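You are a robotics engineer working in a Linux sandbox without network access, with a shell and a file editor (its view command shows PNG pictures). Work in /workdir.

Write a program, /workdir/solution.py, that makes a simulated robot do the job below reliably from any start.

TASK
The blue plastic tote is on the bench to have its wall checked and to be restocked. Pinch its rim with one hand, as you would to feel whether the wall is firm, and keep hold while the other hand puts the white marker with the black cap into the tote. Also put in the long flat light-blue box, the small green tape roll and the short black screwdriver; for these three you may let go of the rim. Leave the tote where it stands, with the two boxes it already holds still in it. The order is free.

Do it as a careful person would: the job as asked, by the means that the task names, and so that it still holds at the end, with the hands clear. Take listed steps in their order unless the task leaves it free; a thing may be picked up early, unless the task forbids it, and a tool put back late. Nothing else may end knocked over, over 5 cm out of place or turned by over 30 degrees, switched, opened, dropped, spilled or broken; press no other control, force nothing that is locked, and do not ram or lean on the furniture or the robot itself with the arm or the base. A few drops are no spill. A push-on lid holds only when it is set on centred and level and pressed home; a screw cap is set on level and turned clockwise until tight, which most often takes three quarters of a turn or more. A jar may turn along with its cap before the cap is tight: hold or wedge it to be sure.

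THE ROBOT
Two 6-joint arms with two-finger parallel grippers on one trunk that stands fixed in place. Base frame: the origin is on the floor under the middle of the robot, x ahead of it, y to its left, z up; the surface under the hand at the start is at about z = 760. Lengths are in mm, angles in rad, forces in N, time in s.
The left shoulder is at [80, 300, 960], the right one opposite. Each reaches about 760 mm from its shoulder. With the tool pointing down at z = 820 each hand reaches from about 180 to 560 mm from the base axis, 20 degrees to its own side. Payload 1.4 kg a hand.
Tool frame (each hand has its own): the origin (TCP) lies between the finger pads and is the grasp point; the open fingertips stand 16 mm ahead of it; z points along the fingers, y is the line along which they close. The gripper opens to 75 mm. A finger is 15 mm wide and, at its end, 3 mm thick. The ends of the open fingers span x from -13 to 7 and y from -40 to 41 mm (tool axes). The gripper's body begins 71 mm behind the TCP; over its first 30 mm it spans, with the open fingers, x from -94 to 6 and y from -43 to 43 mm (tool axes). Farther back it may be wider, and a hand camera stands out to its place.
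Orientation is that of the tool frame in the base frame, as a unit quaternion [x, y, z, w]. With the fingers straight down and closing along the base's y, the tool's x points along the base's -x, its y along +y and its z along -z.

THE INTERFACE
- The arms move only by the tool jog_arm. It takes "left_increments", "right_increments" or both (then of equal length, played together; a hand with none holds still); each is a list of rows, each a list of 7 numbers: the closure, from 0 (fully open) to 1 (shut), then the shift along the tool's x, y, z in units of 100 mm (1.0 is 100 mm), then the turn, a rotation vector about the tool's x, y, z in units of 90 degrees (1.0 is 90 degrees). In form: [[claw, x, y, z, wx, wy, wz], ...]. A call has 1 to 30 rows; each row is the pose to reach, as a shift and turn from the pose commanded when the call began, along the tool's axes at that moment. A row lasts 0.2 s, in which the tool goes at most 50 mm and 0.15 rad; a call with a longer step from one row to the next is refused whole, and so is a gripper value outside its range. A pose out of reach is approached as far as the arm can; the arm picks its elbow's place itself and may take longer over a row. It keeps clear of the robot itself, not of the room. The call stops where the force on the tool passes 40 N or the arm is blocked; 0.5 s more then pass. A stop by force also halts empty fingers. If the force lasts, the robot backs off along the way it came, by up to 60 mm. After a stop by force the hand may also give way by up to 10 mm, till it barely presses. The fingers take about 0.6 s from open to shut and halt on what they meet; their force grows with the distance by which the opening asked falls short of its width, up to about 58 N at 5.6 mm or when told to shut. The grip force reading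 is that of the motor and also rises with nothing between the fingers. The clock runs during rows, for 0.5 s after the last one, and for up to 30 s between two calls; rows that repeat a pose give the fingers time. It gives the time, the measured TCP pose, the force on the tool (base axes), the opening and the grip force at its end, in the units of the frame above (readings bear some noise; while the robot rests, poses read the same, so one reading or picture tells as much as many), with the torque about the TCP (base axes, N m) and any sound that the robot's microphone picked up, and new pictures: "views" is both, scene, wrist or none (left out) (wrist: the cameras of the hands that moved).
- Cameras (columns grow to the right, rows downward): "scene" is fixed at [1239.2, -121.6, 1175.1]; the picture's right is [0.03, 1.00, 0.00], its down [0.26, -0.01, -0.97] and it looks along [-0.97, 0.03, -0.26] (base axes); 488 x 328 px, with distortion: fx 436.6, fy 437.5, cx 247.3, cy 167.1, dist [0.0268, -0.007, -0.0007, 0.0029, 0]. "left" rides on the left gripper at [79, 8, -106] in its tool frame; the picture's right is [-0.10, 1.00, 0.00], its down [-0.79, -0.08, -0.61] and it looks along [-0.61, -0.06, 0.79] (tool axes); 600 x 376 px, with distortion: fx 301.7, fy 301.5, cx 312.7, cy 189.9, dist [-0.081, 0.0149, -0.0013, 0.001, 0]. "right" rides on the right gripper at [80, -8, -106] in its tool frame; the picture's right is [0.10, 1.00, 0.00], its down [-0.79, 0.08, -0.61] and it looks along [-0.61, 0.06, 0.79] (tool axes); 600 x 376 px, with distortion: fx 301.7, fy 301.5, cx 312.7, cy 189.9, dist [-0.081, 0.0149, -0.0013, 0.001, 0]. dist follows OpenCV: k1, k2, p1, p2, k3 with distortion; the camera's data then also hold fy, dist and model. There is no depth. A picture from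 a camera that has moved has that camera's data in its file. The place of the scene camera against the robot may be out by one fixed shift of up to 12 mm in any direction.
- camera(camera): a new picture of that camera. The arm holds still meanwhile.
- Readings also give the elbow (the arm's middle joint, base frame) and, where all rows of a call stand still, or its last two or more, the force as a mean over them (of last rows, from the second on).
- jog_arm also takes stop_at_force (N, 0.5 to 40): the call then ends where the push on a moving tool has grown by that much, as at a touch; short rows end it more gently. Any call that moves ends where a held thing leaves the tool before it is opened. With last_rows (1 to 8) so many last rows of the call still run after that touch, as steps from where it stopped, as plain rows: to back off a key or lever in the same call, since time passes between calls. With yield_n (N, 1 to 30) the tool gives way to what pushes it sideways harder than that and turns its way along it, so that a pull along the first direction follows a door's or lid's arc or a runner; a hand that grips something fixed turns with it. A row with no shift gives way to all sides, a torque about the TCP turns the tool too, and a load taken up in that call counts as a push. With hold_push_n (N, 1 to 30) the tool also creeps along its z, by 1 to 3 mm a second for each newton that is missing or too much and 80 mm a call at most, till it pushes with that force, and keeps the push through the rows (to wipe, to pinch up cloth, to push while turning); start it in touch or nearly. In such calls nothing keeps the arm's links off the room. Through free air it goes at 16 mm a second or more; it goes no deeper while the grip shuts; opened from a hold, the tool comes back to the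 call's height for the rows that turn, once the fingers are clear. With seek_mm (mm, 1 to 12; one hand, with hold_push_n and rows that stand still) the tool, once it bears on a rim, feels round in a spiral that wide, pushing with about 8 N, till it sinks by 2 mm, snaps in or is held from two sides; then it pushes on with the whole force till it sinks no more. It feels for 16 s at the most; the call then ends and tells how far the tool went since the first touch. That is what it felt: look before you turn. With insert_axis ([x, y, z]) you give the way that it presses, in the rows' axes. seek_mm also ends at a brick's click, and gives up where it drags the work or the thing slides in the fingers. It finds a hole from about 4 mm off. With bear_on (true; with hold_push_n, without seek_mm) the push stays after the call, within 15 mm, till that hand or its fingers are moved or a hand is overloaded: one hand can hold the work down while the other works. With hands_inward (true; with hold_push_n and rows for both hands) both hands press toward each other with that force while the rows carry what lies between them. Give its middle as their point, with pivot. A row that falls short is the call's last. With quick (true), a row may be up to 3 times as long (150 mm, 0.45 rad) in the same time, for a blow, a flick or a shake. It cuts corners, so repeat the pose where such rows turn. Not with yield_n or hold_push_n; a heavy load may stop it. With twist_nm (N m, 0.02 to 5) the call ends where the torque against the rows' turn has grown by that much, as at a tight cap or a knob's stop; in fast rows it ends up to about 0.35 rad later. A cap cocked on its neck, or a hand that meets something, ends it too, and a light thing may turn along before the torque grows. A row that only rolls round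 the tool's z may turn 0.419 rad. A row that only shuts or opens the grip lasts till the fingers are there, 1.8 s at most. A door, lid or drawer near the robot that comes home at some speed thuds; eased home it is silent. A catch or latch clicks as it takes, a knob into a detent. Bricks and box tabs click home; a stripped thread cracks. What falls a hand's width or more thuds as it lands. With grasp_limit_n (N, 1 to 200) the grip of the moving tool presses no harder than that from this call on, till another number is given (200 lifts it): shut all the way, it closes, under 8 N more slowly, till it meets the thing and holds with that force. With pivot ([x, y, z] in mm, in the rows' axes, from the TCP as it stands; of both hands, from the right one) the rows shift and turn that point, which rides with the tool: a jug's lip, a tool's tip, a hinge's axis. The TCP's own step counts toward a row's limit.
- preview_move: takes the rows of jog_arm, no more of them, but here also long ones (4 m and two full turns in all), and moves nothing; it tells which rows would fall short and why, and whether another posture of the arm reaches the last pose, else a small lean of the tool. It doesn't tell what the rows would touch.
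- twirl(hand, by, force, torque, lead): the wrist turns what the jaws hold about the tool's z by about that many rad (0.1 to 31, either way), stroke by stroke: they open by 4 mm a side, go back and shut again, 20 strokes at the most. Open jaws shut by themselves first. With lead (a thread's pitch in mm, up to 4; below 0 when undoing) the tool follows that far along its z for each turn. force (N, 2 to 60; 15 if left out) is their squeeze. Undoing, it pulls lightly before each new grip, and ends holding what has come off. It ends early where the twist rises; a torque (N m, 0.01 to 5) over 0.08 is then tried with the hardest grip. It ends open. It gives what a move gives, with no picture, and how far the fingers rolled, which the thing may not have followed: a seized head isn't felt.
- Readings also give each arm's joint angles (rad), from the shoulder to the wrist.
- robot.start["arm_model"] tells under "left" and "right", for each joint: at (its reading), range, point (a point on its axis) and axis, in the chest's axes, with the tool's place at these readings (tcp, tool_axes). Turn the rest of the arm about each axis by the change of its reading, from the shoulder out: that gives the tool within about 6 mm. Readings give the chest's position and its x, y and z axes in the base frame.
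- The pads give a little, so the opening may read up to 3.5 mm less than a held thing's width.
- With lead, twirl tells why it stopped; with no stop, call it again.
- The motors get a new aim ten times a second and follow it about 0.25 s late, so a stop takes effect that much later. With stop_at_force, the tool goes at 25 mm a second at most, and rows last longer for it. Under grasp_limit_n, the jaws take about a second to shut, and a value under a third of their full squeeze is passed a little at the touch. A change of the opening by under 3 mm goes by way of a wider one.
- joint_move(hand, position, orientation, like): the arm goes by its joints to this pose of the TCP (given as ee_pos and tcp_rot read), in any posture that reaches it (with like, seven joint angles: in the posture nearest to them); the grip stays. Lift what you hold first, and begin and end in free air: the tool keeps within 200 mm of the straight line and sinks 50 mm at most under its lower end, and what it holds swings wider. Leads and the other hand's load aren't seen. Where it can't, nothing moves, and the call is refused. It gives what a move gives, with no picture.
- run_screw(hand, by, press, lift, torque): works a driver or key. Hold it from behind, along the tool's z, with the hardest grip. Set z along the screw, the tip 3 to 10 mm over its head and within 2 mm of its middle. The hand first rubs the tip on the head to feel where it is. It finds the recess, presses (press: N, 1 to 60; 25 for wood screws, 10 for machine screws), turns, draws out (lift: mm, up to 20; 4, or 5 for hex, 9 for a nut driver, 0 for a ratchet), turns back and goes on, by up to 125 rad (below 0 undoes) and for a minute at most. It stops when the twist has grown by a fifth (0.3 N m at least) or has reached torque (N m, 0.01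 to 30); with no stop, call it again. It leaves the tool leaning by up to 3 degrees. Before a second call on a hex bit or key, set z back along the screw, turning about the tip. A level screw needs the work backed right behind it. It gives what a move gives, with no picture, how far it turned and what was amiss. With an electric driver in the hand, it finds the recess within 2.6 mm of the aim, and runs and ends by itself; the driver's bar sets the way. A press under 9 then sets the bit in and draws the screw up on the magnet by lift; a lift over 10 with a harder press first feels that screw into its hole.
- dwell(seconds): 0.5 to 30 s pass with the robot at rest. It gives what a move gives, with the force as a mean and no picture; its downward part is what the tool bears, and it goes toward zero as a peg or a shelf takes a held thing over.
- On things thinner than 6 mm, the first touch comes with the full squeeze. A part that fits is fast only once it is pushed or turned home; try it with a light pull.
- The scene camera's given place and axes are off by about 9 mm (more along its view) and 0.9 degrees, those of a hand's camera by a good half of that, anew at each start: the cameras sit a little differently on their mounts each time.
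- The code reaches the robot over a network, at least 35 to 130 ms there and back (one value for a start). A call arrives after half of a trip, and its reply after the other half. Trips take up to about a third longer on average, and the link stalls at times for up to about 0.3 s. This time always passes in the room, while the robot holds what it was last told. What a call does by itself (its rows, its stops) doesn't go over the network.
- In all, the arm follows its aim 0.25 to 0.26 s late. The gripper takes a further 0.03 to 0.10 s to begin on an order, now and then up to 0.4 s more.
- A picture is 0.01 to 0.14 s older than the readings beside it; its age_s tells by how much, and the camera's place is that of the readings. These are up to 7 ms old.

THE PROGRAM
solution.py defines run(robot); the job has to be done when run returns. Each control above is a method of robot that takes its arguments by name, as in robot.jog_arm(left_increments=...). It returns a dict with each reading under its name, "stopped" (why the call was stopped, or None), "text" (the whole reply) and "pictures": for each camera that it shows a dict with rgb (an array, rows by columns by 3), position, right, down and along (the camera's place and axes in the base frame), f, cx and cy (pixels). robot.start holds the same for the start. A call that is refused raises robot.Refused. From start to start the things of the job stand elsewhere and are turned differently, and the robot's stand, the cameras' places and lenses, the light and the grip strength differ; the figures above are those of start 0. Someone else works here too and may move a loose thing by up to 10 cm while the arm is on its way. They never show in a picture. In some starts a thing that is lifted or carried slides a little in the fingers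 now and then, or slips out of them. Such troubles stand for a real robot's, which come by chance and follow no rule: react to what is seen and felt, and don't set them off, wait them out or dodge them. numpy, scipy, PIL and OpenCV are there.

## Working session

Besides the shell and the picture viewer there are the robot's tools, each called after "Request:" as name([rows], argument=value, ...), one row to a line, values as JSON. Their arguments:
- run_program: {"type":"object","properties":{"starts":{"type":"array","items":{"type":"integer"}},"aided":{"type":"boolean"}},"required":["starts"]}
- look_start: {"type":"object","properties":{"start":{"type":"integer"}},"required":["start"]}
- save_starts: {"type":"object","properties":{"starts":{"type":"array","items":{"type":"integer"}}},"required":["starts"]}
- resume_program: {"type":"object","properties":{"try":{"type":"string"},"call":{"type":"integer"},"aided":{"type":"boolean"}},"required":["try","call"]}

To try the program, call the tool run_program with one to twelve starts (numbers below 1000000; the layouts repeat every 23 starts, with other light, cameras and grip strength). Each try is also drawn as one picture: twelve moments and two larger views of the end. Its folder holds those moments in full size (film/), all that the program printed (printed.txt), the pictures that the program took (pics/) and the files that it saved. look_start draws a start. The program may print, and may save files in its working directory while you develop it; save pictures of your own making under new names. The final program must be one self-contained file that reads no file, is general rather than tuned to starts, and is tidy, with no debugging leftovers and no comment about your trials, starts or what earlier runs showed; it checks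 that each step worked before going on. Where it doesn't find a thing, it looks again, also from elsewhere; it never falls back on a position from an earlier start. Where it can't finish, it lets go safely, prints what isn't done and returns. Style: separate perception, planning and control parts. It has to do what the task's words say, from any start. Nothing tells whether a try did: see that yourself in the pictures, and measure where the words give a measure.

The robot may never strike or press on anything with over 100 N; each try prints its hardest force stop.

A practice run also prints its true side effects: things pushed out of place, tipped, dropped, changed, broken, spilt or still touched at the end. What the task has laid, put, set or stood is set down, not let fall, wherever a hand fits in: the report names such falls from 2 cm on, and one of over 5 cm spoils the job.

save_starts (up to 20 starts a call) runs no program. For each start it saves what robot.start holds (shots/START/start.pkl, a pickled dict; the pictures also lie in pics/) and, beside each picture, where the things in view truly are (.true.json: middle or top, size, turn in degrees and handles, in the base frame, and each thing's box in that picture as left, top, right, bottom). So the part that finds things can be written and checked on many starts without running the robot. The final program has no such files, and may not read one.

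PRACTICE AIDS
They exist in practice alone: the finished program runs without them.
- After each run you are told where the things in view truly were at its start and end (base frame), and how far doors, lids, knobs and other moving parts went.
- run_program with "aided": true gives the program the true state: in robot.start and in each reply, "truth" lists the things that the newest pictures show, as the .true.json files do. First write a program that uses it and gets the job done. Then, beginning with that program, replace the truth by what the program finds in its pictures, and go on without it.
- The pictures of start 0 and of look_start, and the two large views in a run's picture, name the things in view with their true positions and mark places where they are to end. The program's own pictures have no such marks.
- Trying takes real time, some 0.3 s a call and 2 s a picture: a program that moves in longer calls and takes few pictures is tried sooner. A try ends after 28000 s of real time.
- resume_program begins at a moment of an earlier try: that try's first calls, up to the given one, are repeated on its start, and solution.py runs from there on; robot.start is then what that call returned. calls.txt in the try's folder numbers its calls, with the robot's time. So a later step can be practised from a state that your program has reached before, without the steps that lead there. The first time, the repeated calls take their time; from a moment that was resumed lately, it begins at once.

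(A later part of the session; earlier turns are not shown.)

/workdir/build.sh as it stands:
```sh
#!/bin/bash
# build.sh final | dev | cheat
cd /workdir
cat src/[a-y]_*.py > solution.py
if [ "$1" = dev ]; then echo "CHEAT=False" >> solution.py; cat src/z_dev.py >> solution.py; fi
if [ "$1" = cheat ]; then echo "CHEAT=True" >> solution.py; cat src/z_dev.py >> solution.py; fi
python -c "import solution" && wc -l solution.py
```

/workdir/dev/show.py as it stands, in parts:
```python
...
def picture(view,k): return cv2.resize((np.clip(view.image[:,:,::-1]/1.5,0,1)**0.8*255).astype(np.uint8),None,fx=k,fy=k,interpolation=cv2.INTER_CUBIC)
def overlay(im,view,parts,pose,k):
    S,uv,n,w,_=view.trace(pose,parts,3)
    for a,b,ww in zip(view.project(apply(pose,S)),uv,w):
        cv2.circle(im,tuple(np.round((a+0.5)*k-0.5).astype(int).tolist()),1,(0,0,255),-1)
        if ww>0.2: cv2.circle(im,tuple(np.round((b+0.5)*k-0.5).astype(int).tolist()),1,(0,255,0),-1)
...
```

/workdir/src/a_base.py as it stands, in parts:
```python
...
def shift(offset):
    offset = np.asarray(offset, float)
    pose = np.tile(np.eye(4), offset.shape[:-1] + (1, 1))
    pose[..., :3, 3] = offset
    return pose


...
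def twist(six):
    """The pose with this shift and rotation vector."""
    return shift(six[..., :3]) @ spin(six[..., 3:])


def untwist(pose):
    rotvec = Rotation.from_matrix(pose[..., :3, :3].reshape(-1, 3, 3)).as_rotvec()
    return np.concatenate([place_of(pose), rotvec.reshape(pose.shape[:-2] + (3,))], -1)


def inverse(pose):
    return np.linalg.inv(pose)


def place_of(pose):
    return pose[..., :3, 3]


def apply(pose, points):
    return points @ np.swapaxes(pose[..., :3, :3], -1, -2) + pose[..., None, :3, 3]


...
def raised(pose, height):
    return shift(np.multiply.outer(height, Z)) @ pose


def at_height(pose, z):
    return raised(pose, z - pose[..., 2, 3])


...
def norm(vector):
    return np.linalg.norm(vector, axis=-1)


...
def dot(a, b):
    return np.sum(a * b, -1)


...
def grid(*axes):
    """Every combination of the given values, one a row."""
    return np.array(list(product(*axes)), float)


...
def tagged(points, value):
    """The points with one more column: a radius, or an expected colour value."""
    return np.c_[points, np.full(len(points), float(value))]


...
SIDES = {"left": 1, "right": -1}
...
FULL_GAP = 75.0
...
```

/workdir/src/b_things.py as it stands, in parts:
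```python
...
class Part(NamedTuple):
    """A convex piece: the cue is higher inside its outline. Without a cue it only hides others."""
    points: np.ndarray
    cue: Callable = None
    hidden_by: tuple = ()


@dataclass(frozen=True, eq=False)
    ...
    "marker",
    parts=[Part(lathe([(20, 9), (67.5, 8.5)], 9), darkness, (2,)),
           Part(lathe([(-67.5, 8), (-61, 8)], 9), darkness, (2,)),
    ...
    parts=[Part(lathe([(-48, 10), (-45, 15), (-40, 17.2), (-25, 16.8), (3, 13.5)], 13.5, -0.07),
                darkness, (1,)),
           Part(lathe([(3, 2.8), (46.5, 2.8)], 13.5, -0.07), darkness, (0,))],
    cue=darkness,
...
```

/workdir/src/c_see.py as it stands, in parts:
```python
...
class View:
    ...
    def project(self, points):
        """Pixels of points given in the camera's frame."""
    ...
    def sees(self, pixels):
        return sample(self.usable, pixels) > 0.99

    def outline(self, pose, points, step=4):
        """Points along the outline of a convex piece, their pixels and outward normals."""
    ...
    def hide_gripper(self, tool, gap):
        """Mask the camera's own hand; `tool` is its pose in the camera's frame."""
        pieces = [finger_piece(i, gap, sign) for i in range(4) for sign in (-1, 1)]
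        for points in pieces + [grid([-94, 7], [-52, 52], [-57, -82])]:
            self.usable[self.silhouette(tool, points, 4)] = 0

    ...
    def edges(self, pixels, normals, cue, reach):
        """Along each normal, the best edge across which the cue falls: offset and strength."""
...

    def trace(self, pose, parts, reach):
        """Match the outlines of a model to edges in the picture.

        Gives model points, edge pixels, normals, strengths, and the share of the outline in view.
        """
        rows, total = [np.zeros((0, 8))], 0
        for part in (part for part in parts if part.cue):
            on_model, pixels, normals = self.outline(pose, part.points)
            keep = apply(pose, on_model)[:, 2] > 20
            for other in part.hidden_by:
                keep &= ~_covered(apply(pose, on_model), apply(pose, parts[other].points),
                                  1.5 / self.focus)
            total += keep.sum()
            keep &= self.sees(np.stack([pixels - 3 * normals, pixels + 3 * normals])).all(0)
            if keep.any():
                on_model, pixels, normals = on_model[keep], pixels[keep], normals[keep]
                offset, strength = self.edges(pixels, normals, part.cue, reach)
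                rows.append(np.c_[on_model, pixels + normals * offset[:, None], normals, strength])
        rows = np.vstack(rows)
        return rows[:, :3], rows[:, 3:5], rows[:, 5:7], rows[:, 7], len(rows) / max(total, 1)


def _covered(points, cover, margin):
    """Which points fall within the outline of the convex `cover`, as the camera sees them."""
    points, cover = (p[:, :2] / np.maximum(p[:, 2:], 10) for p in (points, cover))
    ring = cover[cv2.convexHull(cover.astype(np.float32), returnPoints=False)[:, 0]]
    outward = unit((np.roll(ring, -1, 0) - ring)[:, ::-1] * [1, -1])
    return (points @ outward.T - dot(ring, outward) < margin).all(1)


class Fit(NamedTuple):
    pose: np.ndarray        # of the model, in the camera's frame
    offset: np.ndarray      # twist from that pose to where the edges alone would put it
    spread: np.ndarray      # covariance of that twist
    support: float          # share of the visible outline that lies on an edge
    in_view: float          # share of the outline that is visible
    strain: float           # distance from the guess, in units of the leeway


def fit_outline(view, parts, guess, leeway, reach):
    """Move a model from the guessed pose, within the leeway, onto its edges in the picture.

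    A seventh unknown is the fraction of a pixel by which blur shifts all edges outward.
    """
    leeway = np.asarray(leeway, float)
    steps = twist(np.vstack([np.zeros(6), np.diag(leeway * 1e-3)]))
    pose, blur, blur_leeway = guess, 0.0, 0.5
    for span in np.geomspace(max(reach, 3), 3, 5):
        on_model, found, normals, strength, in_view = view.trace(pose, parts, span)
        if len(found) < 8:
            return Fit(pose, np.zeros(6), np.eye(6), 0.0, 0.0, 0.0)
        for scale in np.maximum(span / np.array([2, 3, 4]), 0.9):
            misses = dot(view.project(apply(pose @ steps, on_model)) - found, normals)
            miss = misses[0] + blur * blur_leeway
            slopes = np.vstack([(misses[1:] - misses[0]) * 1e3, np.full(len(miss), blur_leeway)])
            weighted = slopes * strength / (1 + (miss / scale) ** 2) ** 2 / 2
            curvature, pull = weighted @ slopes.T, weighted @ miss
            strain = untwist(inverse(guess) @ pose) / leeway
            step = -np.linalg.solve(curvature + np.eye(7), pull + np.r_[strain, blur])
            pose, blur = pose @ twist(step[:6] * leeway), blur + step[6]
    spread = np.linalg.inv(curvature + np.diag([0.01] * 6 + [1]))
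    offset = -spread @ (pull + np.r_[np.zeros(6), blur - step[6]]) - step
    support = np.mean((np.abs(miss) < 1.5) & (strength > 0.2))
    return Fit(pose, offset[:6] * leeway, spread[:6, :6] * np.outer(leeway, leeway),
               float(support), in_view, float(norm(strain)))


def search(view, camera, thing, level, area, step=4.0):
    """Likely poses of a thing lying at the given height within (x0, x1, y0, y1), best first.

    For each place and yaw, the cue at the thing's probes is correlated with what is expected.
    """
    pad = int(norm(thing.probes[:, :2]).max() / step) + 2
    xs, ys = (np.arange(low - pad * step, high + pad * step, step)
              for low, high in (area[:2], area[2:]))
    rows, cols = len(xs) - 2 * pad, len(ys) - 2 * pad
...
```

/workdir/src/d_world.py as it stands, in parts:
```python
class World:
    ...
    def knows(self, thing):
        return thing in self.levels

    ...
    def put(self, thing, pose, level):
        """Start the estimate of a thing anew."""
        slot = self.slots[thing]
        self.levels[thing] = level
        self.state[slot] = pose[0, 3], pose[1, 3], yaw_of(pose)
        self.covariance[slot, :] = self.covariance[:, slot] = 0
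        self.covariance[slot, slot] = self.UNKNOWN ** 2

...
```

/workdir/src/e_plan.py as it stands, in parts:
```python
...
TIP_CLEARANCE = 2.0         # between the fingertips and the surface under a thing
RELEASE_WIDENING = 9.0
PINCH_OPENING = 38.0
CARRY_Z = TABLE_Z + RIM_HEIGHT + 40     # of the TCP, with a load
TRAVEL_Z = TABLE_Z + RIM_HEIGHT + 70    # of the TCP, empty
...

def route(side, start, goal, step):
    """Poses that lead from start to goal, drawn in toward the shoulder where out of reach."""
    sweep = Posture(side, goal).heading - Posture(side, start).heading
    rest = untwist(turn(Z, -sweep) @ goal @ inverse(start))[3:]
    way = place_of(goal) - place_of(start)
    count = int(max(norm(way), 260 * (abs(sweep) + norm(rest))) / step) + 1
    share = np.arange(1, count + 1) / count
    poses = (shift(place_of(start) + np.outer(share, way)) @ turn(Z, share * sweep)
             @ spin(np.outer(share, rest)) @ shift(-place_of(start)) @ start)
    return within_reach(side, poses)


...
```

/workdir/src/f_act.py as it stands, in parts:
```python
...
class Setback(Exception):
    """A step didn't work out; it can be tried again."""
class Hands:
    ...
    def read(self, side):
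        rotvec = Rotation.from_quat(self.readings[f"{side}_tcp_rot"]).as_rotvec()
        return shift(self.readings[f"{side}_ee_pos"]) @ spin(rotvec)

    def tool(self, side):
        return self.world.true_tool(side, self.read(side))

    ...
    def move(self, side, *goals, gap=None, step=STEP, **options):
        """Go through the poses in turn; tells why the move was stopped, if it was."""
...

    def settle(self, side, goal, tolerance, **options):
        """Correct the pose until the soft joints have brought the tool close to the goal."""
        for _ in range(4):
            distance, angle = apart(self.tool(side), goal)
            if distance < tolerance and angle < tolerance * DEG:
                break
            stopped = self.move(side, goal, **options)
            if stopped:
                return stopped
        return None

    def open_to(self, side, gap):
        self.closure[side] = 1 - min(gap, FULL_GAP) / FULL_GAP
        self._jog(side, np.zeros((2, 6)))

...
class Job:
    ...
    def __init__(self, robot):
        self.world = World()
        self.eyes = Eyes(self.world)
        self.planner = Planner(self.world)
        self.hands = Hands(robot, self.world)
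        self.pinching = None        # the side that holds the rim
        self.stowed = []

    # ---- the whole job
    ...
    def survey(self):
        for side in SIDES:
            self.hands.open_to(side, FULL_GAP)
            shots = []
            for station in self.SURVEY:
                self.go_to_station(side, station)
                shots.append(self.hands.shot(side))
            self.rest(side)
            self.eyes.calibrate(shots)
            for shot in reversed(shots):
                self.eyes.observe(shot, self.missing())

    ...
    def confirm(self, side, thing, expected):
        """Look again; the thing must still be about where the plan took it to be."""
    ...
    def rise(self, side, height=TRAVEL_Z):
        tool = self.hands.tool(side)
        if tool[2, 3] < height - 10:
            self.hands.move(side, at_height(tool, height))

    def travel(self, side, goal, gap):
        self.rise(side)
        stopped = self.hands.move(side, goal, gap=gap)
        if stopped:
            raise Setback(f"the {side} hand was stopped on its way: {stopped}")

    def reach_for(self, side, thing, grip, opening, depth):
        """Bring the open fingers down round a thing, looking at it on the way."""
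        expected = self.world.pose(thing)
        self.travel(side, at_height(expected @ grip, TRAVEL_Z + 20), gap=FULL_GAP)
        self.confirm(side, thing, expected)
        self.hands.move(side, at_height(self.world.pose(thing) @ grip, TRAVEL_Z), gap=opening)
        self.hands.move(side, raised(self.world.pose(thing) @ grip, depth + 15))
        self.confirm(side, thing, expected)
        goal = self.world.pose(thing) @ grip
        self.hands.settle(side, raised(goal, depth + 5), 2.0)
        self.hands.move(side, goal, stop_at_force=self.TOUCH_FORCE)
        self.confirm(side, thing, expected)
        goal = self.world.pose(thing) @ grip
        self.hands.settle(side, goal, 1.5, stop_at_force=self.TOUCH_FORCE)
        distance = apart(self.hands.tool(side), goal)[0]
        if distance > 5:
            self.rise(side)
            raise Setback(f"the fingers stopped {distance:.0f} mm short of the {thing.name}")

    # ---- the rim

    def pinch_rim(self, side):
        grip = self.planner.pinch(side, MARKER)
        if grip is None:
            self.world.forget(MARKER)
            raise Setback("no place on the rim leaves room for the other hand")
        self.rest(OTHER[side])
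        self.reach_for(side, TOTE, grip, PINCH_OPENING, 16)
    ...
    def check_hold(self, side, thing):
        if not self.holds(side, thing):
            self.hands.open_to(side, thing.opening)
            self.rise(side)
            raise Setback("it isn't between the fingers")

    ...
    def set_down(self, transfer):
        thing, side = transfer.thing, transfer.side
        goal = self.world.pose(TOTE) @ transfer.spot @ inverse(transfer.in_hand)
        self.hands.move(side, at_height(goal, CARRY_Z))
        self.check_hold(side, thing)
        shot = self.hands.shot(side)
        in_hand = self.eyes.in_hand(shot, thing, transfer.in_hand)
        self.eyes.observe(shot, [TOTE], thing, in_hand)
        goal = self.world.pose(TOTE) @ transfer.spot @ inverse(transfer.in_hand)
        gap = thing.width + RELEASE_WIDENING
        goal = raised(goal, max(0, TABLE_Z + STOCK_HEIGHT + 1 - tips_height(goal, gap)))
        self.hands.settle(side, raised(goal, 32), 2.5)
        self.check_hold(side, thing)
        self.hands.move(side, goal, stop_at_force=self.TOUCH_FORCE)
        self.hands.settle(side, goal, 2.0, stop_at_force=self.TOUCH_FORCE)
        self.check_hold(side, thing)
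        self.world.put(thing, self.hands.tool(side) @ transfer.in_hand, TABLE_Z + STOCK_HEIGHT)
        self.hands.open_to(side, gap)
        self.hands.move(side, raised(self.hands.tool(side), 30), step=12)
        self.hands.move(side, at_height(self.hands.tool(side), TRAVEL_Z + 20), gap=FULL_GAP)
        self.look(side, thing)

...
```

View /workdir/dev/z.png

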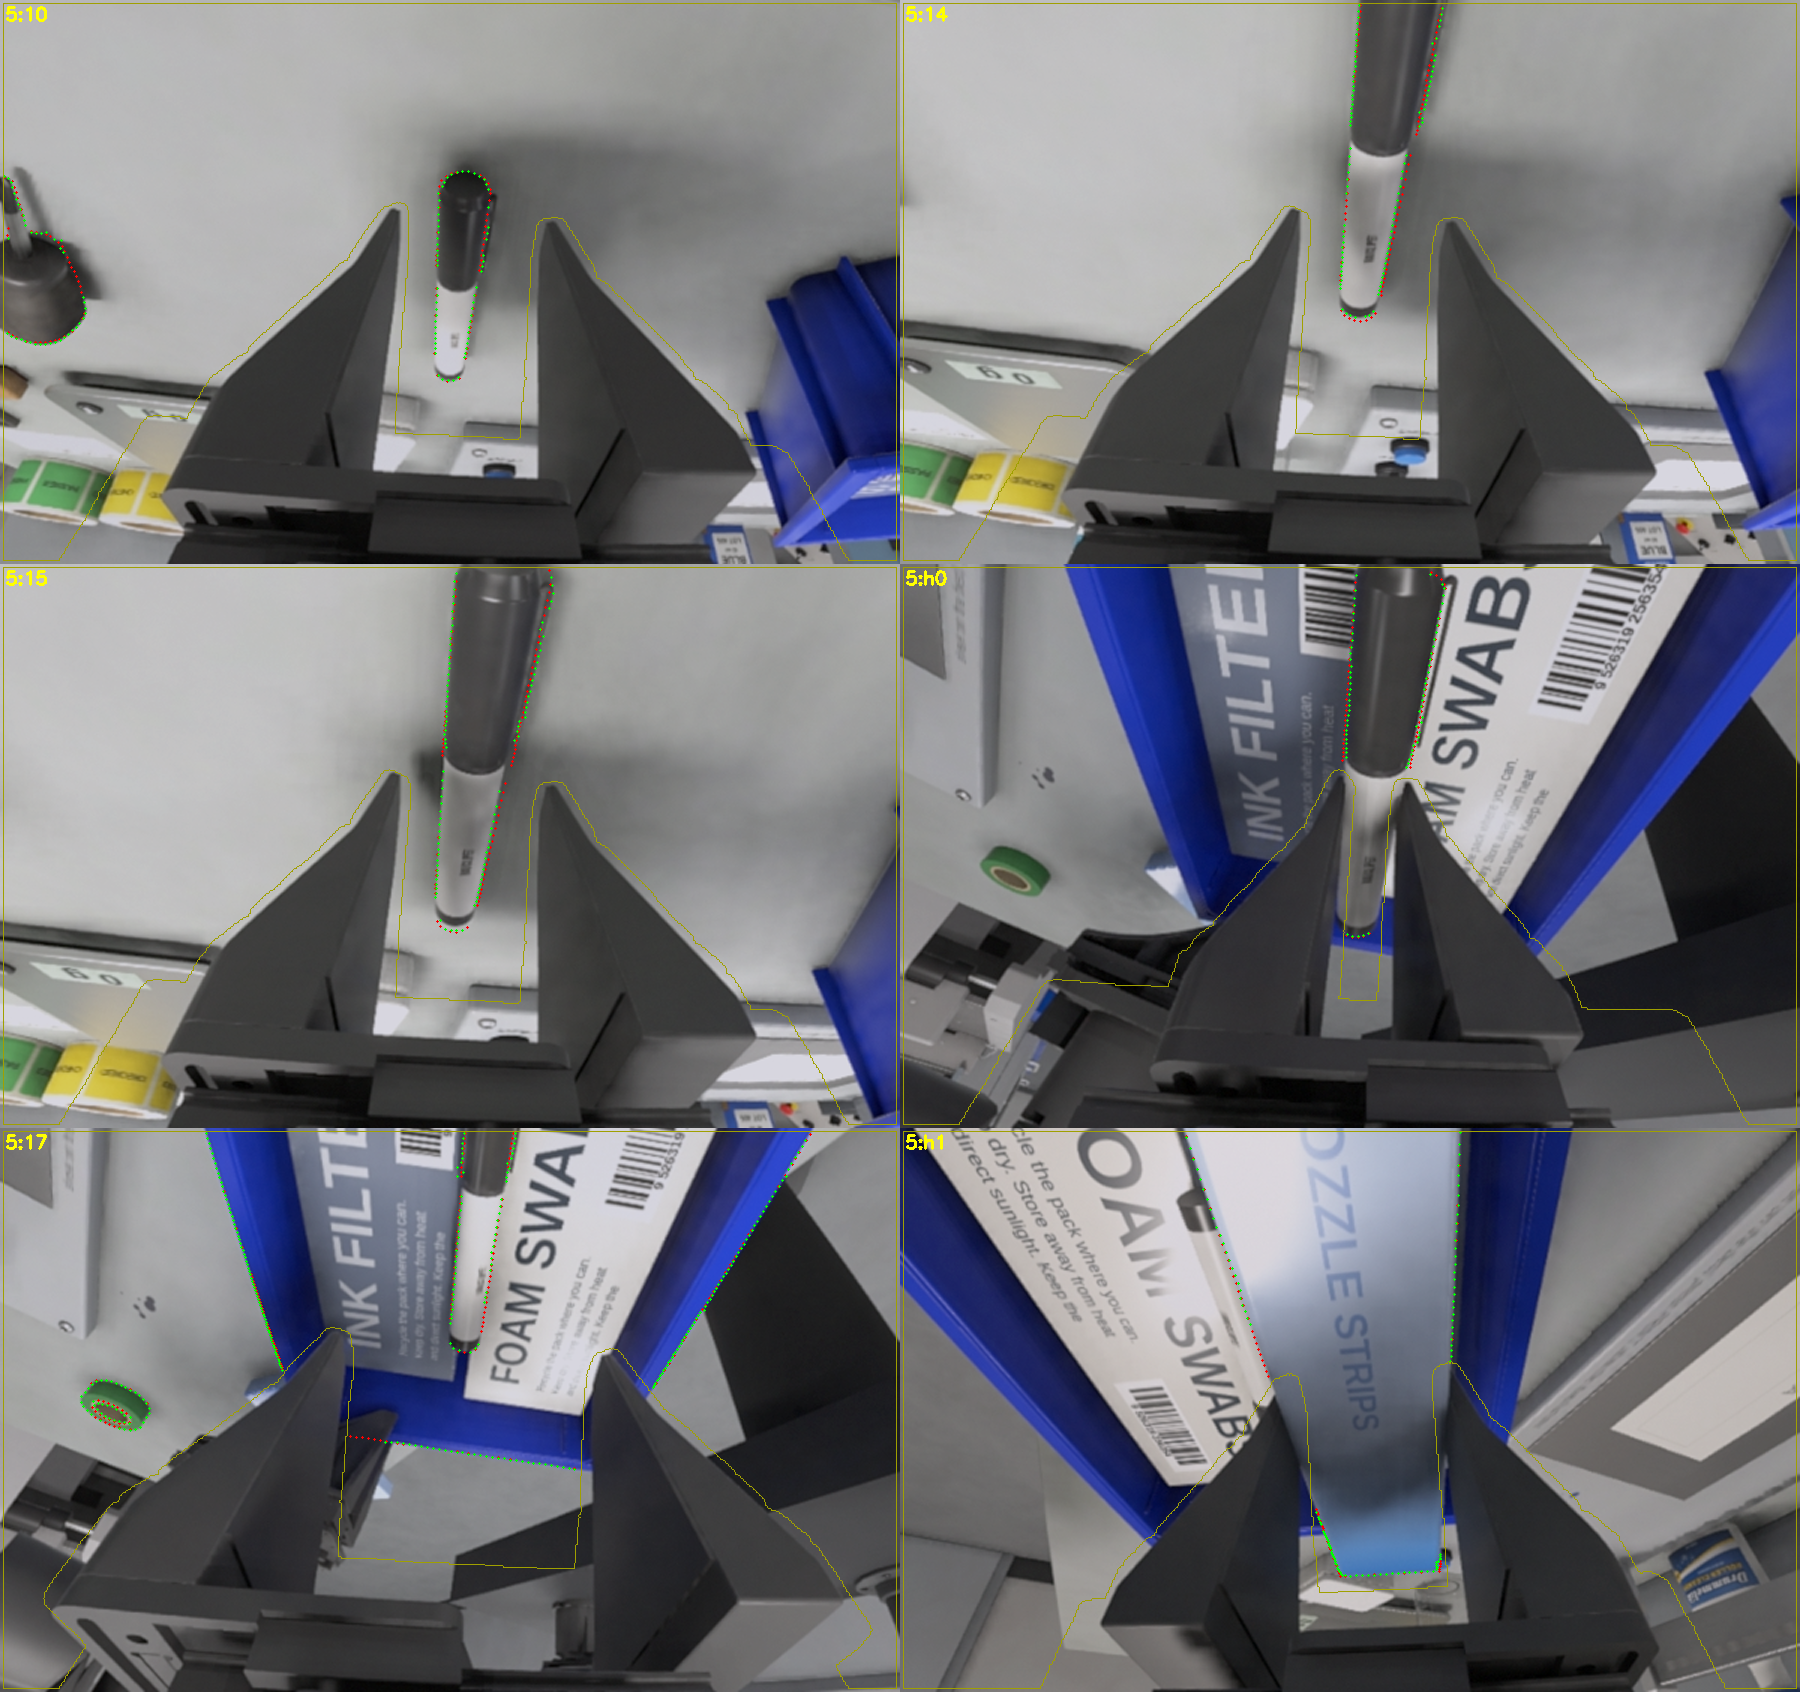

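```bash
cd /workdir; python - <<'EOF'
s=open('src/c_see.py').read()
old=s[s.index('    def trace(self'):s.index('def _covered')]
new='''    def trace(self, pose, parts, reach):
        """Match the outlines of a model's parts to edges in the picture."""
        rows, total = [np.zeros((0, 9))], 0
        eye = place_of(inverse(pose))
        for index, part in enumerate(parts):
            if part.cue is None:
                continue
            on_model, pixels, normals = self.outline(pose, part.points)
            keep = apply(pose, on_model)[:, 2] > 20
            for other in (parts[i] for i in part.hidden_by):
                if other.cue in (part.cue, None) or not _in_front(part.points, other.points, eye):
                    keep &= ~_covered(apply(pose, on_model), apply(pose, other.points),
                                      1.5 / self.focus)
            total += keep.sum()
            keep &= self.sees(np.stack([pixels - 3 * normals, pixels + 3 * normals])).all(0)
            if keep.any():
                on_model, pixels, normals = on_model[keep], pixels[keep], normals[keep]
                offset, strength = self.edges(pixels, normals, part.cue, reach)
                found = pixels + normals * offset[:, None]
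                rows.append(tagged(np.c_[on_model, found, normals, strength], index))
        rows = np.vstack(rows)
        return Trace(rows[:, :3], rows[:, 3:5], rows[:, 5:7], rows[:, 7], rows[:, 8].astype(int),
                     len(rows) / max(total, 1))


class Trace(NamedTuple):
    on_model: np.ndarray
    found: np.ndarray       # pixels of the edges
    normals: np.ndarray
    strength: np.ndarray
    part: np.ndarray
    in_view: float


def _in_front(points, neighbour, eye):
    """Whether the eye is on this piece's side of the joint with its neighbour."""
    toward = neighbour.mean(0) - points.mean(0)
    return eye @ toward < (points @ toward).max()


'''
s=s.replace(old,new)
old=s[s.index('def fit_outline'):s.index('def search(')]
new='''def fit_outline(view, parts, guess, leeway, reach):
    """Move a model from the guessed pose, within the leeway, onto its edges in the picture.

    Besides the pose, each part may swell a little: for blur, and for the model's roughness.
    """
    leeway = np.asarray(leeway, float)
    steps = twist(np.vstack([np.zeros(6), np.diag(leeway * 1e-3)]))
    roughness = np.array([part.roughness for part in parts])
    pose, swell = guess, np.zeros(len(parts))
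    for span in np.geomspace(max(reach, 3), 3, 5):
        trace = view.trace(pose, parts, span)
        if len(trace.found) < 8:
            return Fit(pose, np.zeros(6), np.eye(6), 0.0, 0.0, 0.0)
        slack = roughness[trace.part] * view.focus / apply(pose, trace.on_model)[:, 2]
        swell_slopes = np.eye(len(parts))[:, trace.part] * np.hypot(0.5, slack)
        noise = np.hypot(0.9, slack)
        for scale in span / np.array([2, 3, 4]):
            misses = dot(view.project(apply(pose @ steps, trace.on_model)) - trace.found, trace.normals)
            miss = misses[0] + swell @ swell_slopes
            slopes = np.vstack([(misses[1:] - misses[0]) * 1e3, swell_slopes])
            weights = trace.strength / (1 + (miss / np.maximum(scale, noise)) ** 2) ** 2 / noise ** 2
            curvature, pull = slopes * weights / 2 @ slopes.T, slopes * weights / 2 @ miss
            strain = np.r_[untwist(inverse(guess) @ pose) / leeway, swell]
            step = -np.linalg.solve(curvature + np.eye(len(pull)), pull + strain)
            pose, swell = pose @ twist(step[:6] * leeway), swell + step[6:]
    # The same once more with next to no leeway prior, so that the filter gets the edges' word alone.
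    prior = np.r_[np.full(6, 0.01), np.ones(len(parts))]
    spread = np.linalg.inv(curvature + np.diag(prior))
    offset = -spread @ (pull + np.r_[np.zeros(6), strain[6:]]) - step
    support = np.mean((np.abs(miss) < 1.5 * noise) & (trace.strength > 0.2))
    return Fit(pose, offset[:6] * leeway, spread[:6, :6] * np.outer(leeway, leeway),
               float(support), trace.in_view, float(norm(strain[:6])))


'''
s=s.replace(old,new).replace("grid([-94, 7], [-52, 52], [-57, -82])","grid([-94, 7], [-52, 52], [-63, -82])")
open('src/c_see.py','w').write(s)

s=open('src/b_things.py').read()
s=s.replace("    hidden_by: tuple = ()\n","    hidden_by: tuple = ()\n    roughness: float = 0.3      # how far the true outline may be from the model's\n")
s=s.replace("(67.5, 8.5)], 9), darkness, (2,))","(67.5, 8.5)], 9), darkness, (2,), 0.8)")
s=s.replace("                darkness, (1,)),","                darkness, (1,), 0.8),").replace("13.5, -0.07), darkness, (0,))]","13.5, -0.07), darkness, (0,), 0.6)]")
open('src/b_things.py','w').write(s)

s=open('src/e_plan.py').read()
s=s.replace("RELEASE_WIDENING = 9.0","RELEASE_WIDENING = 12.0")
s=s.replace('''def route(side''','''def viewpoint(grip):
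    """A pose from which the hand's camera has the place of a grip well in view."""
    back = (TRAVEL_Z + 15 - grip[2, 3]) / grip[2, 2]
    return grip @ shift(min(back, -90) * Z + 15 * X)


def route(side''')
open('src/e_plan.py','w').write(s)

s=open('src/f_act.py').read()
old=s[s.index('    def settle('):s.index('    def open_to(')]
new='''    def descend(self, side, goal, heights, **options):
        """Come down on the goal in stages, each of which makes up for the lag of the one before.

        The soft joints trail by some mm; as the tool never turns back, the lag stays much the same.
        """
        for height in heights:
            stage = at_height(goal, min(goal[2, 3] + height, max(self.tool(side)[2, 3], goal[2, 3])))
            stopped = self.move(side, stage, **options)
            if stopped:
                return stopped
        return None

    def miss(self, side, goal):
        """From the tool to the goal, in the base frame."""
        return place_of(goal) - place_of(self.tool(side))

'''
s=s.replace(old,new)
old=s[s.index('    def reach_for('):s.index('    # ---- the rim')]
new='''    def reach_for(self, side, thing, grip, opening, depth):
        """Bring the open fingers down round a thing, looking at it on the way."""
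        hands, expected = self.hands, self.world.pose(thing)
        self.travel(side, viewpoint(expected @ grip), gap=FULL_GAP)
        self.confirm(side, thing, expected)
        goal = self.world.pose(thing) @ grip
        hands.move(side, at_height(goal, CARRY_Z), raised(goal, depth + 25), gap=opening)
        self.confirm(side, thing, expected)
        goal = self.world.pose(thing) @ grip
        hands.descend(side, goal, [depth + 12, depth + 3])
        for _ in range(2):
            if norm(hands.miss(side, goal)[:2]) > 2:
                hands.descend(side, goal, [depth + 1])
        hands.descend(side, goal, [5], stop_at_force=self.TOUCH_FORCE)
        self.confirm(side, thing, expected)
        goal = self.world.pose(thing) @ grip
        for _ in range(2):
            if norm(hands.miss(side, goal)) > 1.5:
                hands.descend(side, goal, [0], stop_at_force=self.TOUCH_FORCE)
        if norm(hands.miss(side, goal)) > 7:
            self.rise(side)
            raise Setback(f"the fingers didn't get down round the {thing.name}")

'''
s=s.replace(old,new)
old=s[s.index('        self.hands.settle(side, raised(goal, 32)'):s.index('        self.world.put(thing, self.hands.tool')]
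new='''        goal = raised(goal, 2)
        self.hands.descend(side, goal, [34, 26])
        self.check_hold(side, thing)
        self.hands.descend(side, goal, [8, 0], stop_at_force=self.TOUCH_FORCE)
        self.check_hold(side, thing)
'''
s=s.replace(old,new)
s=s.replace('''        self.hands.move(side, at_height(self.hands.tool(side), TRAVEL_Z + 20), gap=FULL_GAP)
''','''        self.travel(side, viewpoint(goal), gap=FULL_GAP)
''')
s=s.replace('''        for side in SIDES:
            if side == self.pinching or self.world.knows(thing):''','''        for side in sorted(SIDES, key=lambda side: side != self.last_side):
            if side == self.pinching or self.world.knows(thing):''')
s=s.replace("        self.stowed = []\n","        self.last_side = None       # the side that last reached for something\n        self.stowed = []\n")
s=s.replace("        hands, expected = self.hands, self.world.pose(thing)\n","        hands, expected, self.last_side = self.hands, self.world.pose(thing), side\n")
open('src/f_act.py','w').write(s)
s=open('dev/show.py').read()
s=s.replace("S,uv,n,w,_=view.trace","S,uv,n,w,_,_=view.trace")
open('dev/show.py','w').write(s)
EOF
./build.sh cheat
```

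```text
1385 solution.py
```

Request:
run_program(starts=[0,7,11,13,18,20], aided=true)

```text
start 0: the program ran to its end; ended at 247 s after 172 calls; force stops 0; side effects: none; picture: runs/006_start0/film.png
truly, at the start (base frame, mm): marker pen middle [432.0, -302.0, 769.0], turned 20.0 degrees; blue tote middle [455.0, -116.0, 804.0], turned 77.0 degrees; nozzle strip box middle [526.0, 177.0, 770.0], turned 100.0 degrees; insulating tape middle [405.0, 265.0, 769.0], turned -84.0 degrees; stubby screwdriver middle [498.0, -407.0, 776.0], turned -164.0 degrees; filter box middle [435.0, -156.0, 795.0], turned 167.0 degrees; swab box middle [465.0, -74.0, 795.0], turned 167.0 degrees; lint-free foam pad middle [635.0, -375.0, 776.0]; blue print button middle [685.0, -262.0, 788.0], slid to -0.0 (shut 0.0, open 4.0); cartridge drawer middle [480.0, -140.0, 609.0], slid to 0.0 (shut 0.0, open 340.0); ink cartridge middle [727.0, 210.0, 835.0], turned -90.0 degrees; proof printer power switch middle [750.0, -262.0, 790.0], turned to 90.0 degrees (shut 0.0, open 90.0); bench scale tare button middle [634.0, -575.0, 779.0], slid to -0.0 (shut 0.0, open 2.0); lab beaker middle [770.0, -380.0, 807.0], turned -90.0 degrees; proof head middle [792.0, 210.0, 865.0], slid to 0.0 (shut 0.0, open 350.0); bench scale middle [720.0, -520.0, 769.0], turned -90.0 degrees
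truly, at the end (base frame, mm): marker pen middle [432.0, -302.0, 769.0], turned 20.0 degrees; blue tote middle [456.0, -116.0, 804.0], turned 76.0 degrees; nozzle strip box middle [437.0, -80.0, 836.0], turned 166.0 degrees; insulating tape middle [379.0, -154.0, 835.0], turned -159.0 degrees; stubby screwdriver middle [488.0, -167.0, 842.0], turned 167.0 degrees; filter box middle [437.0, -155.0, 795.0], turned 167.0 degrees; swab box middle [466.0, -74.0, 795.0], turned 166.0 degrees; lint-free foam pad middle [635.0, -375.0, 776.0]; tool drawer middle [480.0, 310.0, 609.0], slid to 0.0 (shut 0.0, open 340.0)
truly, parts that move: blue print button slides from 0 (shut) to 4 (open) mm: -0 at the start, -0 to -0 on the way, -0 at the end; cartridge drawer slides from 0 (shut) to 340 (open) mm: 0 at the start, 0 to 0 on the way, 0 at the end; proof printer power switch turns from 0 (shut) to 90 (open) degrees: 90 at the start, 90 to 90 on the way, 90 at the end; bench scale tare button slides from 0 (shut) to 2 (open) mm: -0 at the start, -0 to -0 on the way, -0 at the end; proof head slides from 0 (shut) to 350 (open) mm: 0 at the start, 0 to 0 on the way, 0 at the end; tool drawer slides from 0 (shut) to 340 (open) mm: 0 at the start, 0 to 0 on the way, 0 at the end; tape drawer slides from 0 (shut) to 340 (open) mm: 0 at the start, 0 to 0 on the way, 0 at the end
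marker: the fingers didn't get down round the blue tote
marker: the fingers didn't get down round the blue tote
marker: the fingers didn't get down round the blue tote
marker: the fingers didn't get down round the blue tote
marker: the fingers didn't get down round the blue tote
marker: the fingers didn't get down round the blue tote
light-blue box: the light-blue box lies 34 mm from where it was thought to be
screwdriver: the screwdriver lies 20 mm from where it was thought to be
screwdriver: the screwdriver isn't where it was
Not in the tote: marker

start 7: the program ran to its end; ended at 190 s after 126 calls; force stops 0; side effects: none; picture: runs/006_start7/film.png
truly, at the start (base frame, mm): marker pen middle [561.0, -244.0, 769.0], turned 61.0 degrees; blue tote middle [527.0, 2.0, 804.0], turned 14.0 degrees; nozzle strip box middle [519.0, 318.0, 770.0], turned 8.0 degrees; insulating tape middle [518.0, 568.0, 769.0], turned -31.0 degrees; stubby screwdriver middle [578.0, -417.0, 776.0], turned -166.0 degrees; lint-free foam pad middle [685.0, -275.0, 776.0]; filter box middle [483.0, 1.0, 795.0], turned 104.0 degrees; tool drawer middle [530.0, 410.0, 609.0], slid to 0.0 (shut 0.0, open 340.0); swab box middle [569.0, 13.0, 795.0], turned 104.0 degrees; bench scale tare button middle [684.0, -475.0, 779.0], slid to -0.0 (shut 0.0, open 2.0); tape drawer middle [530.0, -490.0, 609.0], slid to 0.0 (shut 0.0, open 340.0); blue print button middle [735.0, -162.0, 788.0], slid to -0.0 (shut 0.0, open 4.0); ink cartridge middle [777.0, 310.0, 835.0], turned -90.0 degrees; rubber stamp middle [680.0, -565.0, 799.0], turned -90.0 degrees; cartridge drawer middle [530.0, -40.0, 609.0], slid to 0.0 (shut 0.0, open 340.0); bench scale middle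 [770.0, -420.0, 769.0], turned -90.0 degrees
truly, at the end (base frame, mm): marker pen middle [534.0, -14.0, 835.0], turned 104.0 degrees; blue tote middle [527.0, 2.0, 804.0], turned 14.0 degrees; nozzle strip box middle [576.0, 24.0, 836.0], turned -76.0 degrees; insulating tape middle [467.0, 54.0, 835.0], turned -17.0 degrees; stubby screwdriver middle [497.0, -50.0, 842.0], turned -74.0 degrees; filter box middle [484.0, 2.0, 795.0], turned 105.0 degrees
truly, parts that move: tool drawer slides from 0 (shut) to 340 (open) mm: 0 at the start, 0 to 0 on the way, 0 at the end; bench scale tare button slides from 0 (shut) to 2 (open) mm: -0 at the start, -0 to -0 on the way, -0 at the end; tape drawer slides from 0 (shut) to 340 (open) mm: 0 at the start, 0 to 0 on the way, 0 at the end; blue print button slides from 0 (shut) to 4 (open) mm: -0 at the start, -0 to -0 on the way, -0 at the end; cartridge drawer slides from 0 (shut) to 340 (open) mm: 0 at the start, 0 to 0 on the way, 0 at the end; proof printer power switch turns from 0 (shut) to 90 (open) degrees: 90 at the start, 90 to 90 on the way, 90 at the end; proof head slides from 0 (shut) to 350 (open) mm: 0 at the start, 0 to 0 on the way, 0 at the end
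All four things are in the tote.

start 11: the program ran to its end; ended at 115 s after 73 calls; force stops 0; side effects: strip pack was dropped, not set down; nozzle strip box was let fall 7 cm into its place; picture: runs/006_start11/film.png
truly, at the start (base frame, mm): marker pen middle [519.0, -236.0, 769.0], turned 116.0 degrees; blue tote middle [550.0, 33.0, 804.0], turned -171.0 degrees; nozzle strip box middle [532.0, 298.0, 770.0], turned -25.0 degrees; insulating tape middle [516.0, 414.0, 769.0], turned 175.0 degrees; stubby screwdriver middle [507.0, -456.0, 776.0], turned -43.0 degrees; lint-free foam pad middle [685.0, -325.0, 776.0]; swab box middle [508.0, 26.0, 795.0], turned -81.0 degrees; tool drawer middle [530.0, 360.0, 609.0], slid to 0.0 (shut 0.0, open 340.0); filter box middle [594.0, 30.0, 795.0], turned -81.0 degrees; blue print button middle [735.0, -212.0, 788.0], slid to -0.0 (shut 0.0, open 4.0); cartridge drawer middle [530.0, -90.0, 609.0], slid to 0.0 (shut 0.0, open 340.0); ink cartridge middle [777.0, 260.0, 835.0], turned -90.0 degrees; tape drawer middle [530.0, -540.0, 609.0], slid to 0.0 (shut 0.0, open 340.0); proof printer power switch middle [800.0, -212.0, 790.0], turned to 90.0 degrees (shut 0.0, open 90.0); bench scale middle [770.0, -470.0, 769.0], turned -90.0 degrees; lab beaker middle [820.0, -330.0, 807.0], turned -90.0 degrees
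truly, at the end (base frame, mm): marker pen middle [553.0, 16.0, 833.0], turned 99.0 degrees; blue tote middle [550.0, 32.0, 804.0], turned -171.0 degrees; nozzle strip box middle [601.0, 42.0, 836.0], turned -80.0 degrees; insulating tape middle [516.0, 414.0, 769.0], turned 175.0 degrees; stubby screwdriver middle [507.0, -456.0, 776.0], turned -43.0 degrees; swab box middle [505.0, 25.0, 795.0], turned -81.0 degrees; lint-free foam pad middle [685.0, -325.0, 776.0]
truly, parts that move: tool drawer slides from 0 (shut) to 340 (open) mm: 0 at the start, 0 to 0 on the way, 0 at the end; blue print button slides from 0 (shut) to 4 (open) mm: -0 at the start, -0 to -0 on the way, -0 at the end; cartridge drawer slides from 0 (shut) to 340 (open) mm: 0 at the start, 0 to 0 on the way, 0 at the end; tape drawer slides from 0 (shut) to 340 (open) mm: 0 at the start, 0 to 0 on the way, 0 at the end; proof printer power switch turns from 0 (shut) to 90 (open) degrees: 90 at the start, 90 to 90 on the way, 90 at the end; proof head slides from 0 (shut) to 350 (open) mm: 0 at the start, 0 to 0 on the way, 0 at the end; bench scale tare button slides from 0 (shut) to 2 (open) mm: -0 at the start, -0 to -0 on the way, -0 at the end
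Stopped early: row 25 steps farther than a row can; nothing moved
Not in the tote: light-blue box, tape roll, screwdriver

start 13: the program ran to its end; ended at 210 s after 141 calls; force stops 0; side effects: none; picture: runs/006_start13/film.png
truly, at the start (base frame, mm): marker pen middle [508.0, -377.0, 769.0], turned -67.0 degrees; blue tote middle [451.0, -82.0, 804.0], turned -174.0 degrees; nozzle strip box middle [553.0, 299.0, 770.0], turned -89.0 degrees; insulating tape middle [475.0, 359.0, 769.0], turned -99.0 degrees; stubby screwdriver middle [378.0, -385.0, 776.0], turned -36.0 degrees; tape drawer middle [480.0, -590.0, 609.0], slid to 0.0 (shut 0.0, open 340.0); ink cartridge middle [727.0, 210.0, 835.0], turned -90.0 degrees; lint-free foam pad middle [635.0, -375.0, 776.0]; swab box middle [408.0, -87.0, 795.0], turned -84.0 degrees; proof head middle [792.0, 210.0, 865.0], slid to 0.0 (shut 0.0, open 350.0); filter box middle [495.0, -87.0, 795.0], turned -84.0 degrees; bench scale middle [720.0, -520.0, 769.0], turned -90.0 degrees; ink pad middle [685.0, -770.0, 768.0], turned -90.0 degrees; proof sheet middle [740.0, 30.0, 782.0], its own corners [[686.0, 103.0, 782.0], [689.0, -45.0, 782.0], [794.0, -43.0, 782.0], [791.0, 105.0, 782.0]], 100% lying open
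truly, at the end (base frame, mm): marker pen middle [453.0, -103.0, 833.0], turned -83.0 degrees; blue tote middle [451.0, -84.0, 804.0], turned -174.0 degrees; nozzle strip box middle [401.0, -86.0, 836.0], turned -84.0 degrees; insulating tape middle [491.0, -14.0, 835.0], turned -93.0 degrees; stubby screwdriver middle [505.0, -126.0, 842.0], turned 97.0 degrees; swab box middle [408.0, -88.0, 795.0], turned -84.0 degrees; filter box middle [496.0, -89.0, 795.0], turned -83.0 degrees; lint-free foam pad middle [635.0, -375.0, 776.0]; tool drawer middle [480.0, 310.0, 609.0], slid to 0.0 (shut 0.0, open 340.0)
truly, parts that move: tape drawer slides from 0 (shut) to 340 (open) mm: 0 at the start, 0 to 0 on the way, 0 at the end; proof head slides from 0 (shut) to 350 (open) mm: 0 at the start, 0 to 0 on the way, 0 at the end; tool drawer slides from 0 (shut) to 340 (open) mm: 0 at the start, 0 to 0 on the way, 0 at the end; blue print button slides from 0 (shut) to 4 (open) mm: -0 at the start, -0 to -0 on the way, -0 at the end; cartridge drawer slides from 0 (shut) to 340 (open) mm: 0 at the start, 0 to 0 on the way, 0 at the end; proof printer power switch turns from 0 (shut) to 90 (open) degrees: 90 at the start, 90 to 90 on the way, 90 at the end; bench scale tare button slides from 0 (shut) to 2 (open) mm: -0 at the start, -0 to -0 on the way, -0 at the end
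screwdriver: the screwdriver isn't where it was
All four things are in the tote.

start 18: the program ran to its end; ended at 249 s after 168 calls; force stops 0; side effects: none; picture: runs/006_start18/film.png
truly, at the start (base frame, mm): marker pen middle [354.0, -273.0, 769.0], turned 80.0 degrees; blue tote middle [441.0, -49.0, 804.0], turned 107.0 degrees; nozzle strip box middle [592.0, 326.0, 770.0], turned 94.0 degrees; insulating tape middle [424.0, 460.0, 769.0], turned -57.0 degrees; stubby screwdriver middle [440.0, -280.0, 776.0], turned 69.0 degrees; filter box middle [444.0, -93.0, 795.0], turned -163.0 degrees; lint-free foam pad middle [635.0, -325.0, 776.0]; swab box middle [428.0, -8.0, 795.0], turned -163.0 degrees; blue print button middle [685.0, -212.0, 788.0], slid to -0.0 (shut 0.0, open 4.0); ink cartridge middle [727.0, 260.0, 835.0], turned -90.0 degrees; bench scale tare button middle [634.0, -525.0, 779.0], slid to -0.0 (shut 0.0, open 2.0); cartridge drawer middle [480.0, -90.0, 609.0], slid to 0.0 (shut 0.0, open 340.0); proof printer power switch middle [750.0, -212.0, 790.0], turned to 90.0 degrees (shut 0.0, open 90.0); bench scale middle [720.0, -470.0, 769.0], turned -90.0 degrees; lab beaker middle [770.0, -330.0, 807.0], turned -90.0 degrees; proof head middle [792.0, 260.0, 865.0], slid to 0.0 (shut 0.0, open 350.0)
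truly, at the end (base frame, mm): marker pen middle [419.0, -57.0, 833.0], turned 17.0 degrees; blue tote middle [441.0, -49.0, 804.0], turned 107.0 degrees; nozzle strip box middle [422.0, -5.0, 836.0], turned -163.0 degrees; insulating tape middle [514.0, -75.0, 835.0], turned -116.0 degrees; stubby screwdriver middle [410.0, -106.0, 842.0], turned 17.0 degrees; filter box middle [444.0, -93.0, 795.0], turned -163.0 degrees; swab box middle [429.0, -7.0, 795.0], turned -163.0 degrees; lint-free foam pad middle [635.0, -325.0, 776.0]; tool drawer middle [480.0, 360.0, 609.0], slid to 0.0 (shut 0.0, open 340.0)
truly, parts that move: blue print button slides from 0 (shut) to 4 (open) mm: -0 at the start, -0 to -0 on the way, -0 at the end; bench scale tare button slides from 0 (shut) to 2 (open) mm: -0 at the start, -0 to -0 on the way, -0 at the end; cartridge drawer slides from 0 (shut) to 340 (open) mm: 0 at the start, 0 to 0 on the way, 0 at the end; proof printer power switch turns from 0 (shut) to 90 (open) degrees: 90 at the start, 90 to 90 on the way, 90 at the end; proof head slides from 0 (shut) to 350 (open) mm: 0 at the start, 0 to 0 on the way, 0 at the end; tape drawer slides from 0 (shut) to 340 (open) mm: 0 at the start, 0 to 0 on the way, 0 at the end; tool drawer slides from 0 (shut) to 340 (open) mm: 0 at the start, 0 to 0 on the way, 0 at the end
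light-blue box: the fingers didn't get down round the light-blue box
light-blue box: the fingers didn't get down round the light-blue box
tape roll: it isn't between the fingers
All four things are in the tote.

start 20: the program ran to its end; ended at 286 s after 200 calls; force stops 0; side effects: none; picture: runs/006_start20/film.png
truly, at the start (base frame, mm): marker pen middle [494.0, -205.0, 769.0], turned -11.0 degrees; blue tote middle [416.0, -35.0, 804.0], turned -89.0 degrees; nozzle strip box middle [490.0, 268.0, 770.0], turned 75.0 degrees; insulating tape middle [335.0, 346.0, 769.0], turned -121.0 degrees; stubby screwdriver middle [503.0, -455.0, 776.0], turned -109.0 degrees; lint-free foam pad middle [585.0, -325.0, 776.0]; swab box middle [417.0, -78.0, 795.0], turned 1.0 degrees; blue print button middle [635.0, -212.0, 788.0], slid to -0.0 (shut 0.0, open 4.0); ink cartridge middle [677.0, 260.0, 835.0], turned -90.0 degrees; filter box middle [425.0, 8.0, 795.0], turned 1.0 degrees; bench scale tare button middle [584.0, -525.0, 779.0], slid to -0.0 (shut 0.0, open 2.0); proof printer power switch middle [700.0, -212.0, 790.0], turned to 90.0 degrees (shut 0.0, open 90.0); lab beaker middle [720.0, -330.0, 807.0], turned -90.0 degrees; bench scale middle [670.0, -470.0, 769.0], turned -90.0 degrees; proof head middle [742.0, 260.0, 865.0], slid to 0.0 (shut 0.0, open 350.0); rubber stamp middle [580.0, -615.0, 799.0], turned -90.0 degrees
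truly, at the end (base frame, mm): marker pen middle [385.0, -29.0, 832.0], turned 7.0 degrees; blue tote middle [412.0, -19.0, 804.0], turned -82.0 degrees; nozzle strip box middle [410.0, 14.0, 836.0], turned 6.0 degrees; insulating tape middle [489.0, -58.0, 835.0], turned 174.0 degrees; stubby screwdriver middle [398.0, -68.0, 842.0], turned 7.0 degrees; swab box middle [419.0, -68.0, 795.0], turned 8.0 degrees; lint-free foam pad middle [585.0, -325.0, 776.0]; filter box middle [416.0, 21.0, 795.0], turned 6.0 degrees; tool drawer middle [430.0, 360.0, 609.0], slid to 0.0 (shut 0.0, open 340.0); bench scale tare button middle [584.0, -525.0, 779.0], slid to -0.0 (shut 0.0, open 2.0); ink cartridge middle [677.0, 260.0, 835.0], turned -90.0 degrees; blue print button middle [635.0, -212.0, 788.0], slid to -0.0 (shut 0.0, open 4.0)
truly, parts that move: blue print button slides from 0 (shut) to 4 (open) mm: -0 at the start, -0 to -0 on the way, -0 at the end; bench scale tare button slides from 0 (shut) to 2 (open) mm: -0 at the start, -0 to -0 on the way, -0 at the end; proof printer power switch turns from 0 (shut) to 90 (open) degrees: 90 at the start, 90 to 90 on the way, 90 at the end; proof head slides from 0 (shut) to 350 (open) mm: 0 at the start, 0 to 0 on the way, 0 at the end; tool drawer slides from 0 (shut) to 340 (open) mm: 0 at the start, 0 to 0 on the way, 0 at the end; cartridge drawer slides from 0 (shut) to 340 (open) mm: 0 at the start, 0 to 0 on the way, 0 at the end; tape drawer slides from 0 (shut) to 340 (open) mm: 0 at the start, 0 to 0 on the way, 0 at the end
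marker: the fingers didn't get down round the blue tote
marker: the fingers didn't get down round the blue tote
marker: the fingers didn't get down round the blue tote
marker: the blue tote lies 38 mm from where it was thought to be
light-blue box: the light-blue box lies 23 mm from where it was thought to be
tape roll: the fingers didn't get down round the tape roll
tape roll: the fingers didn't get down round the tape roll
All four things are in the tote.
```

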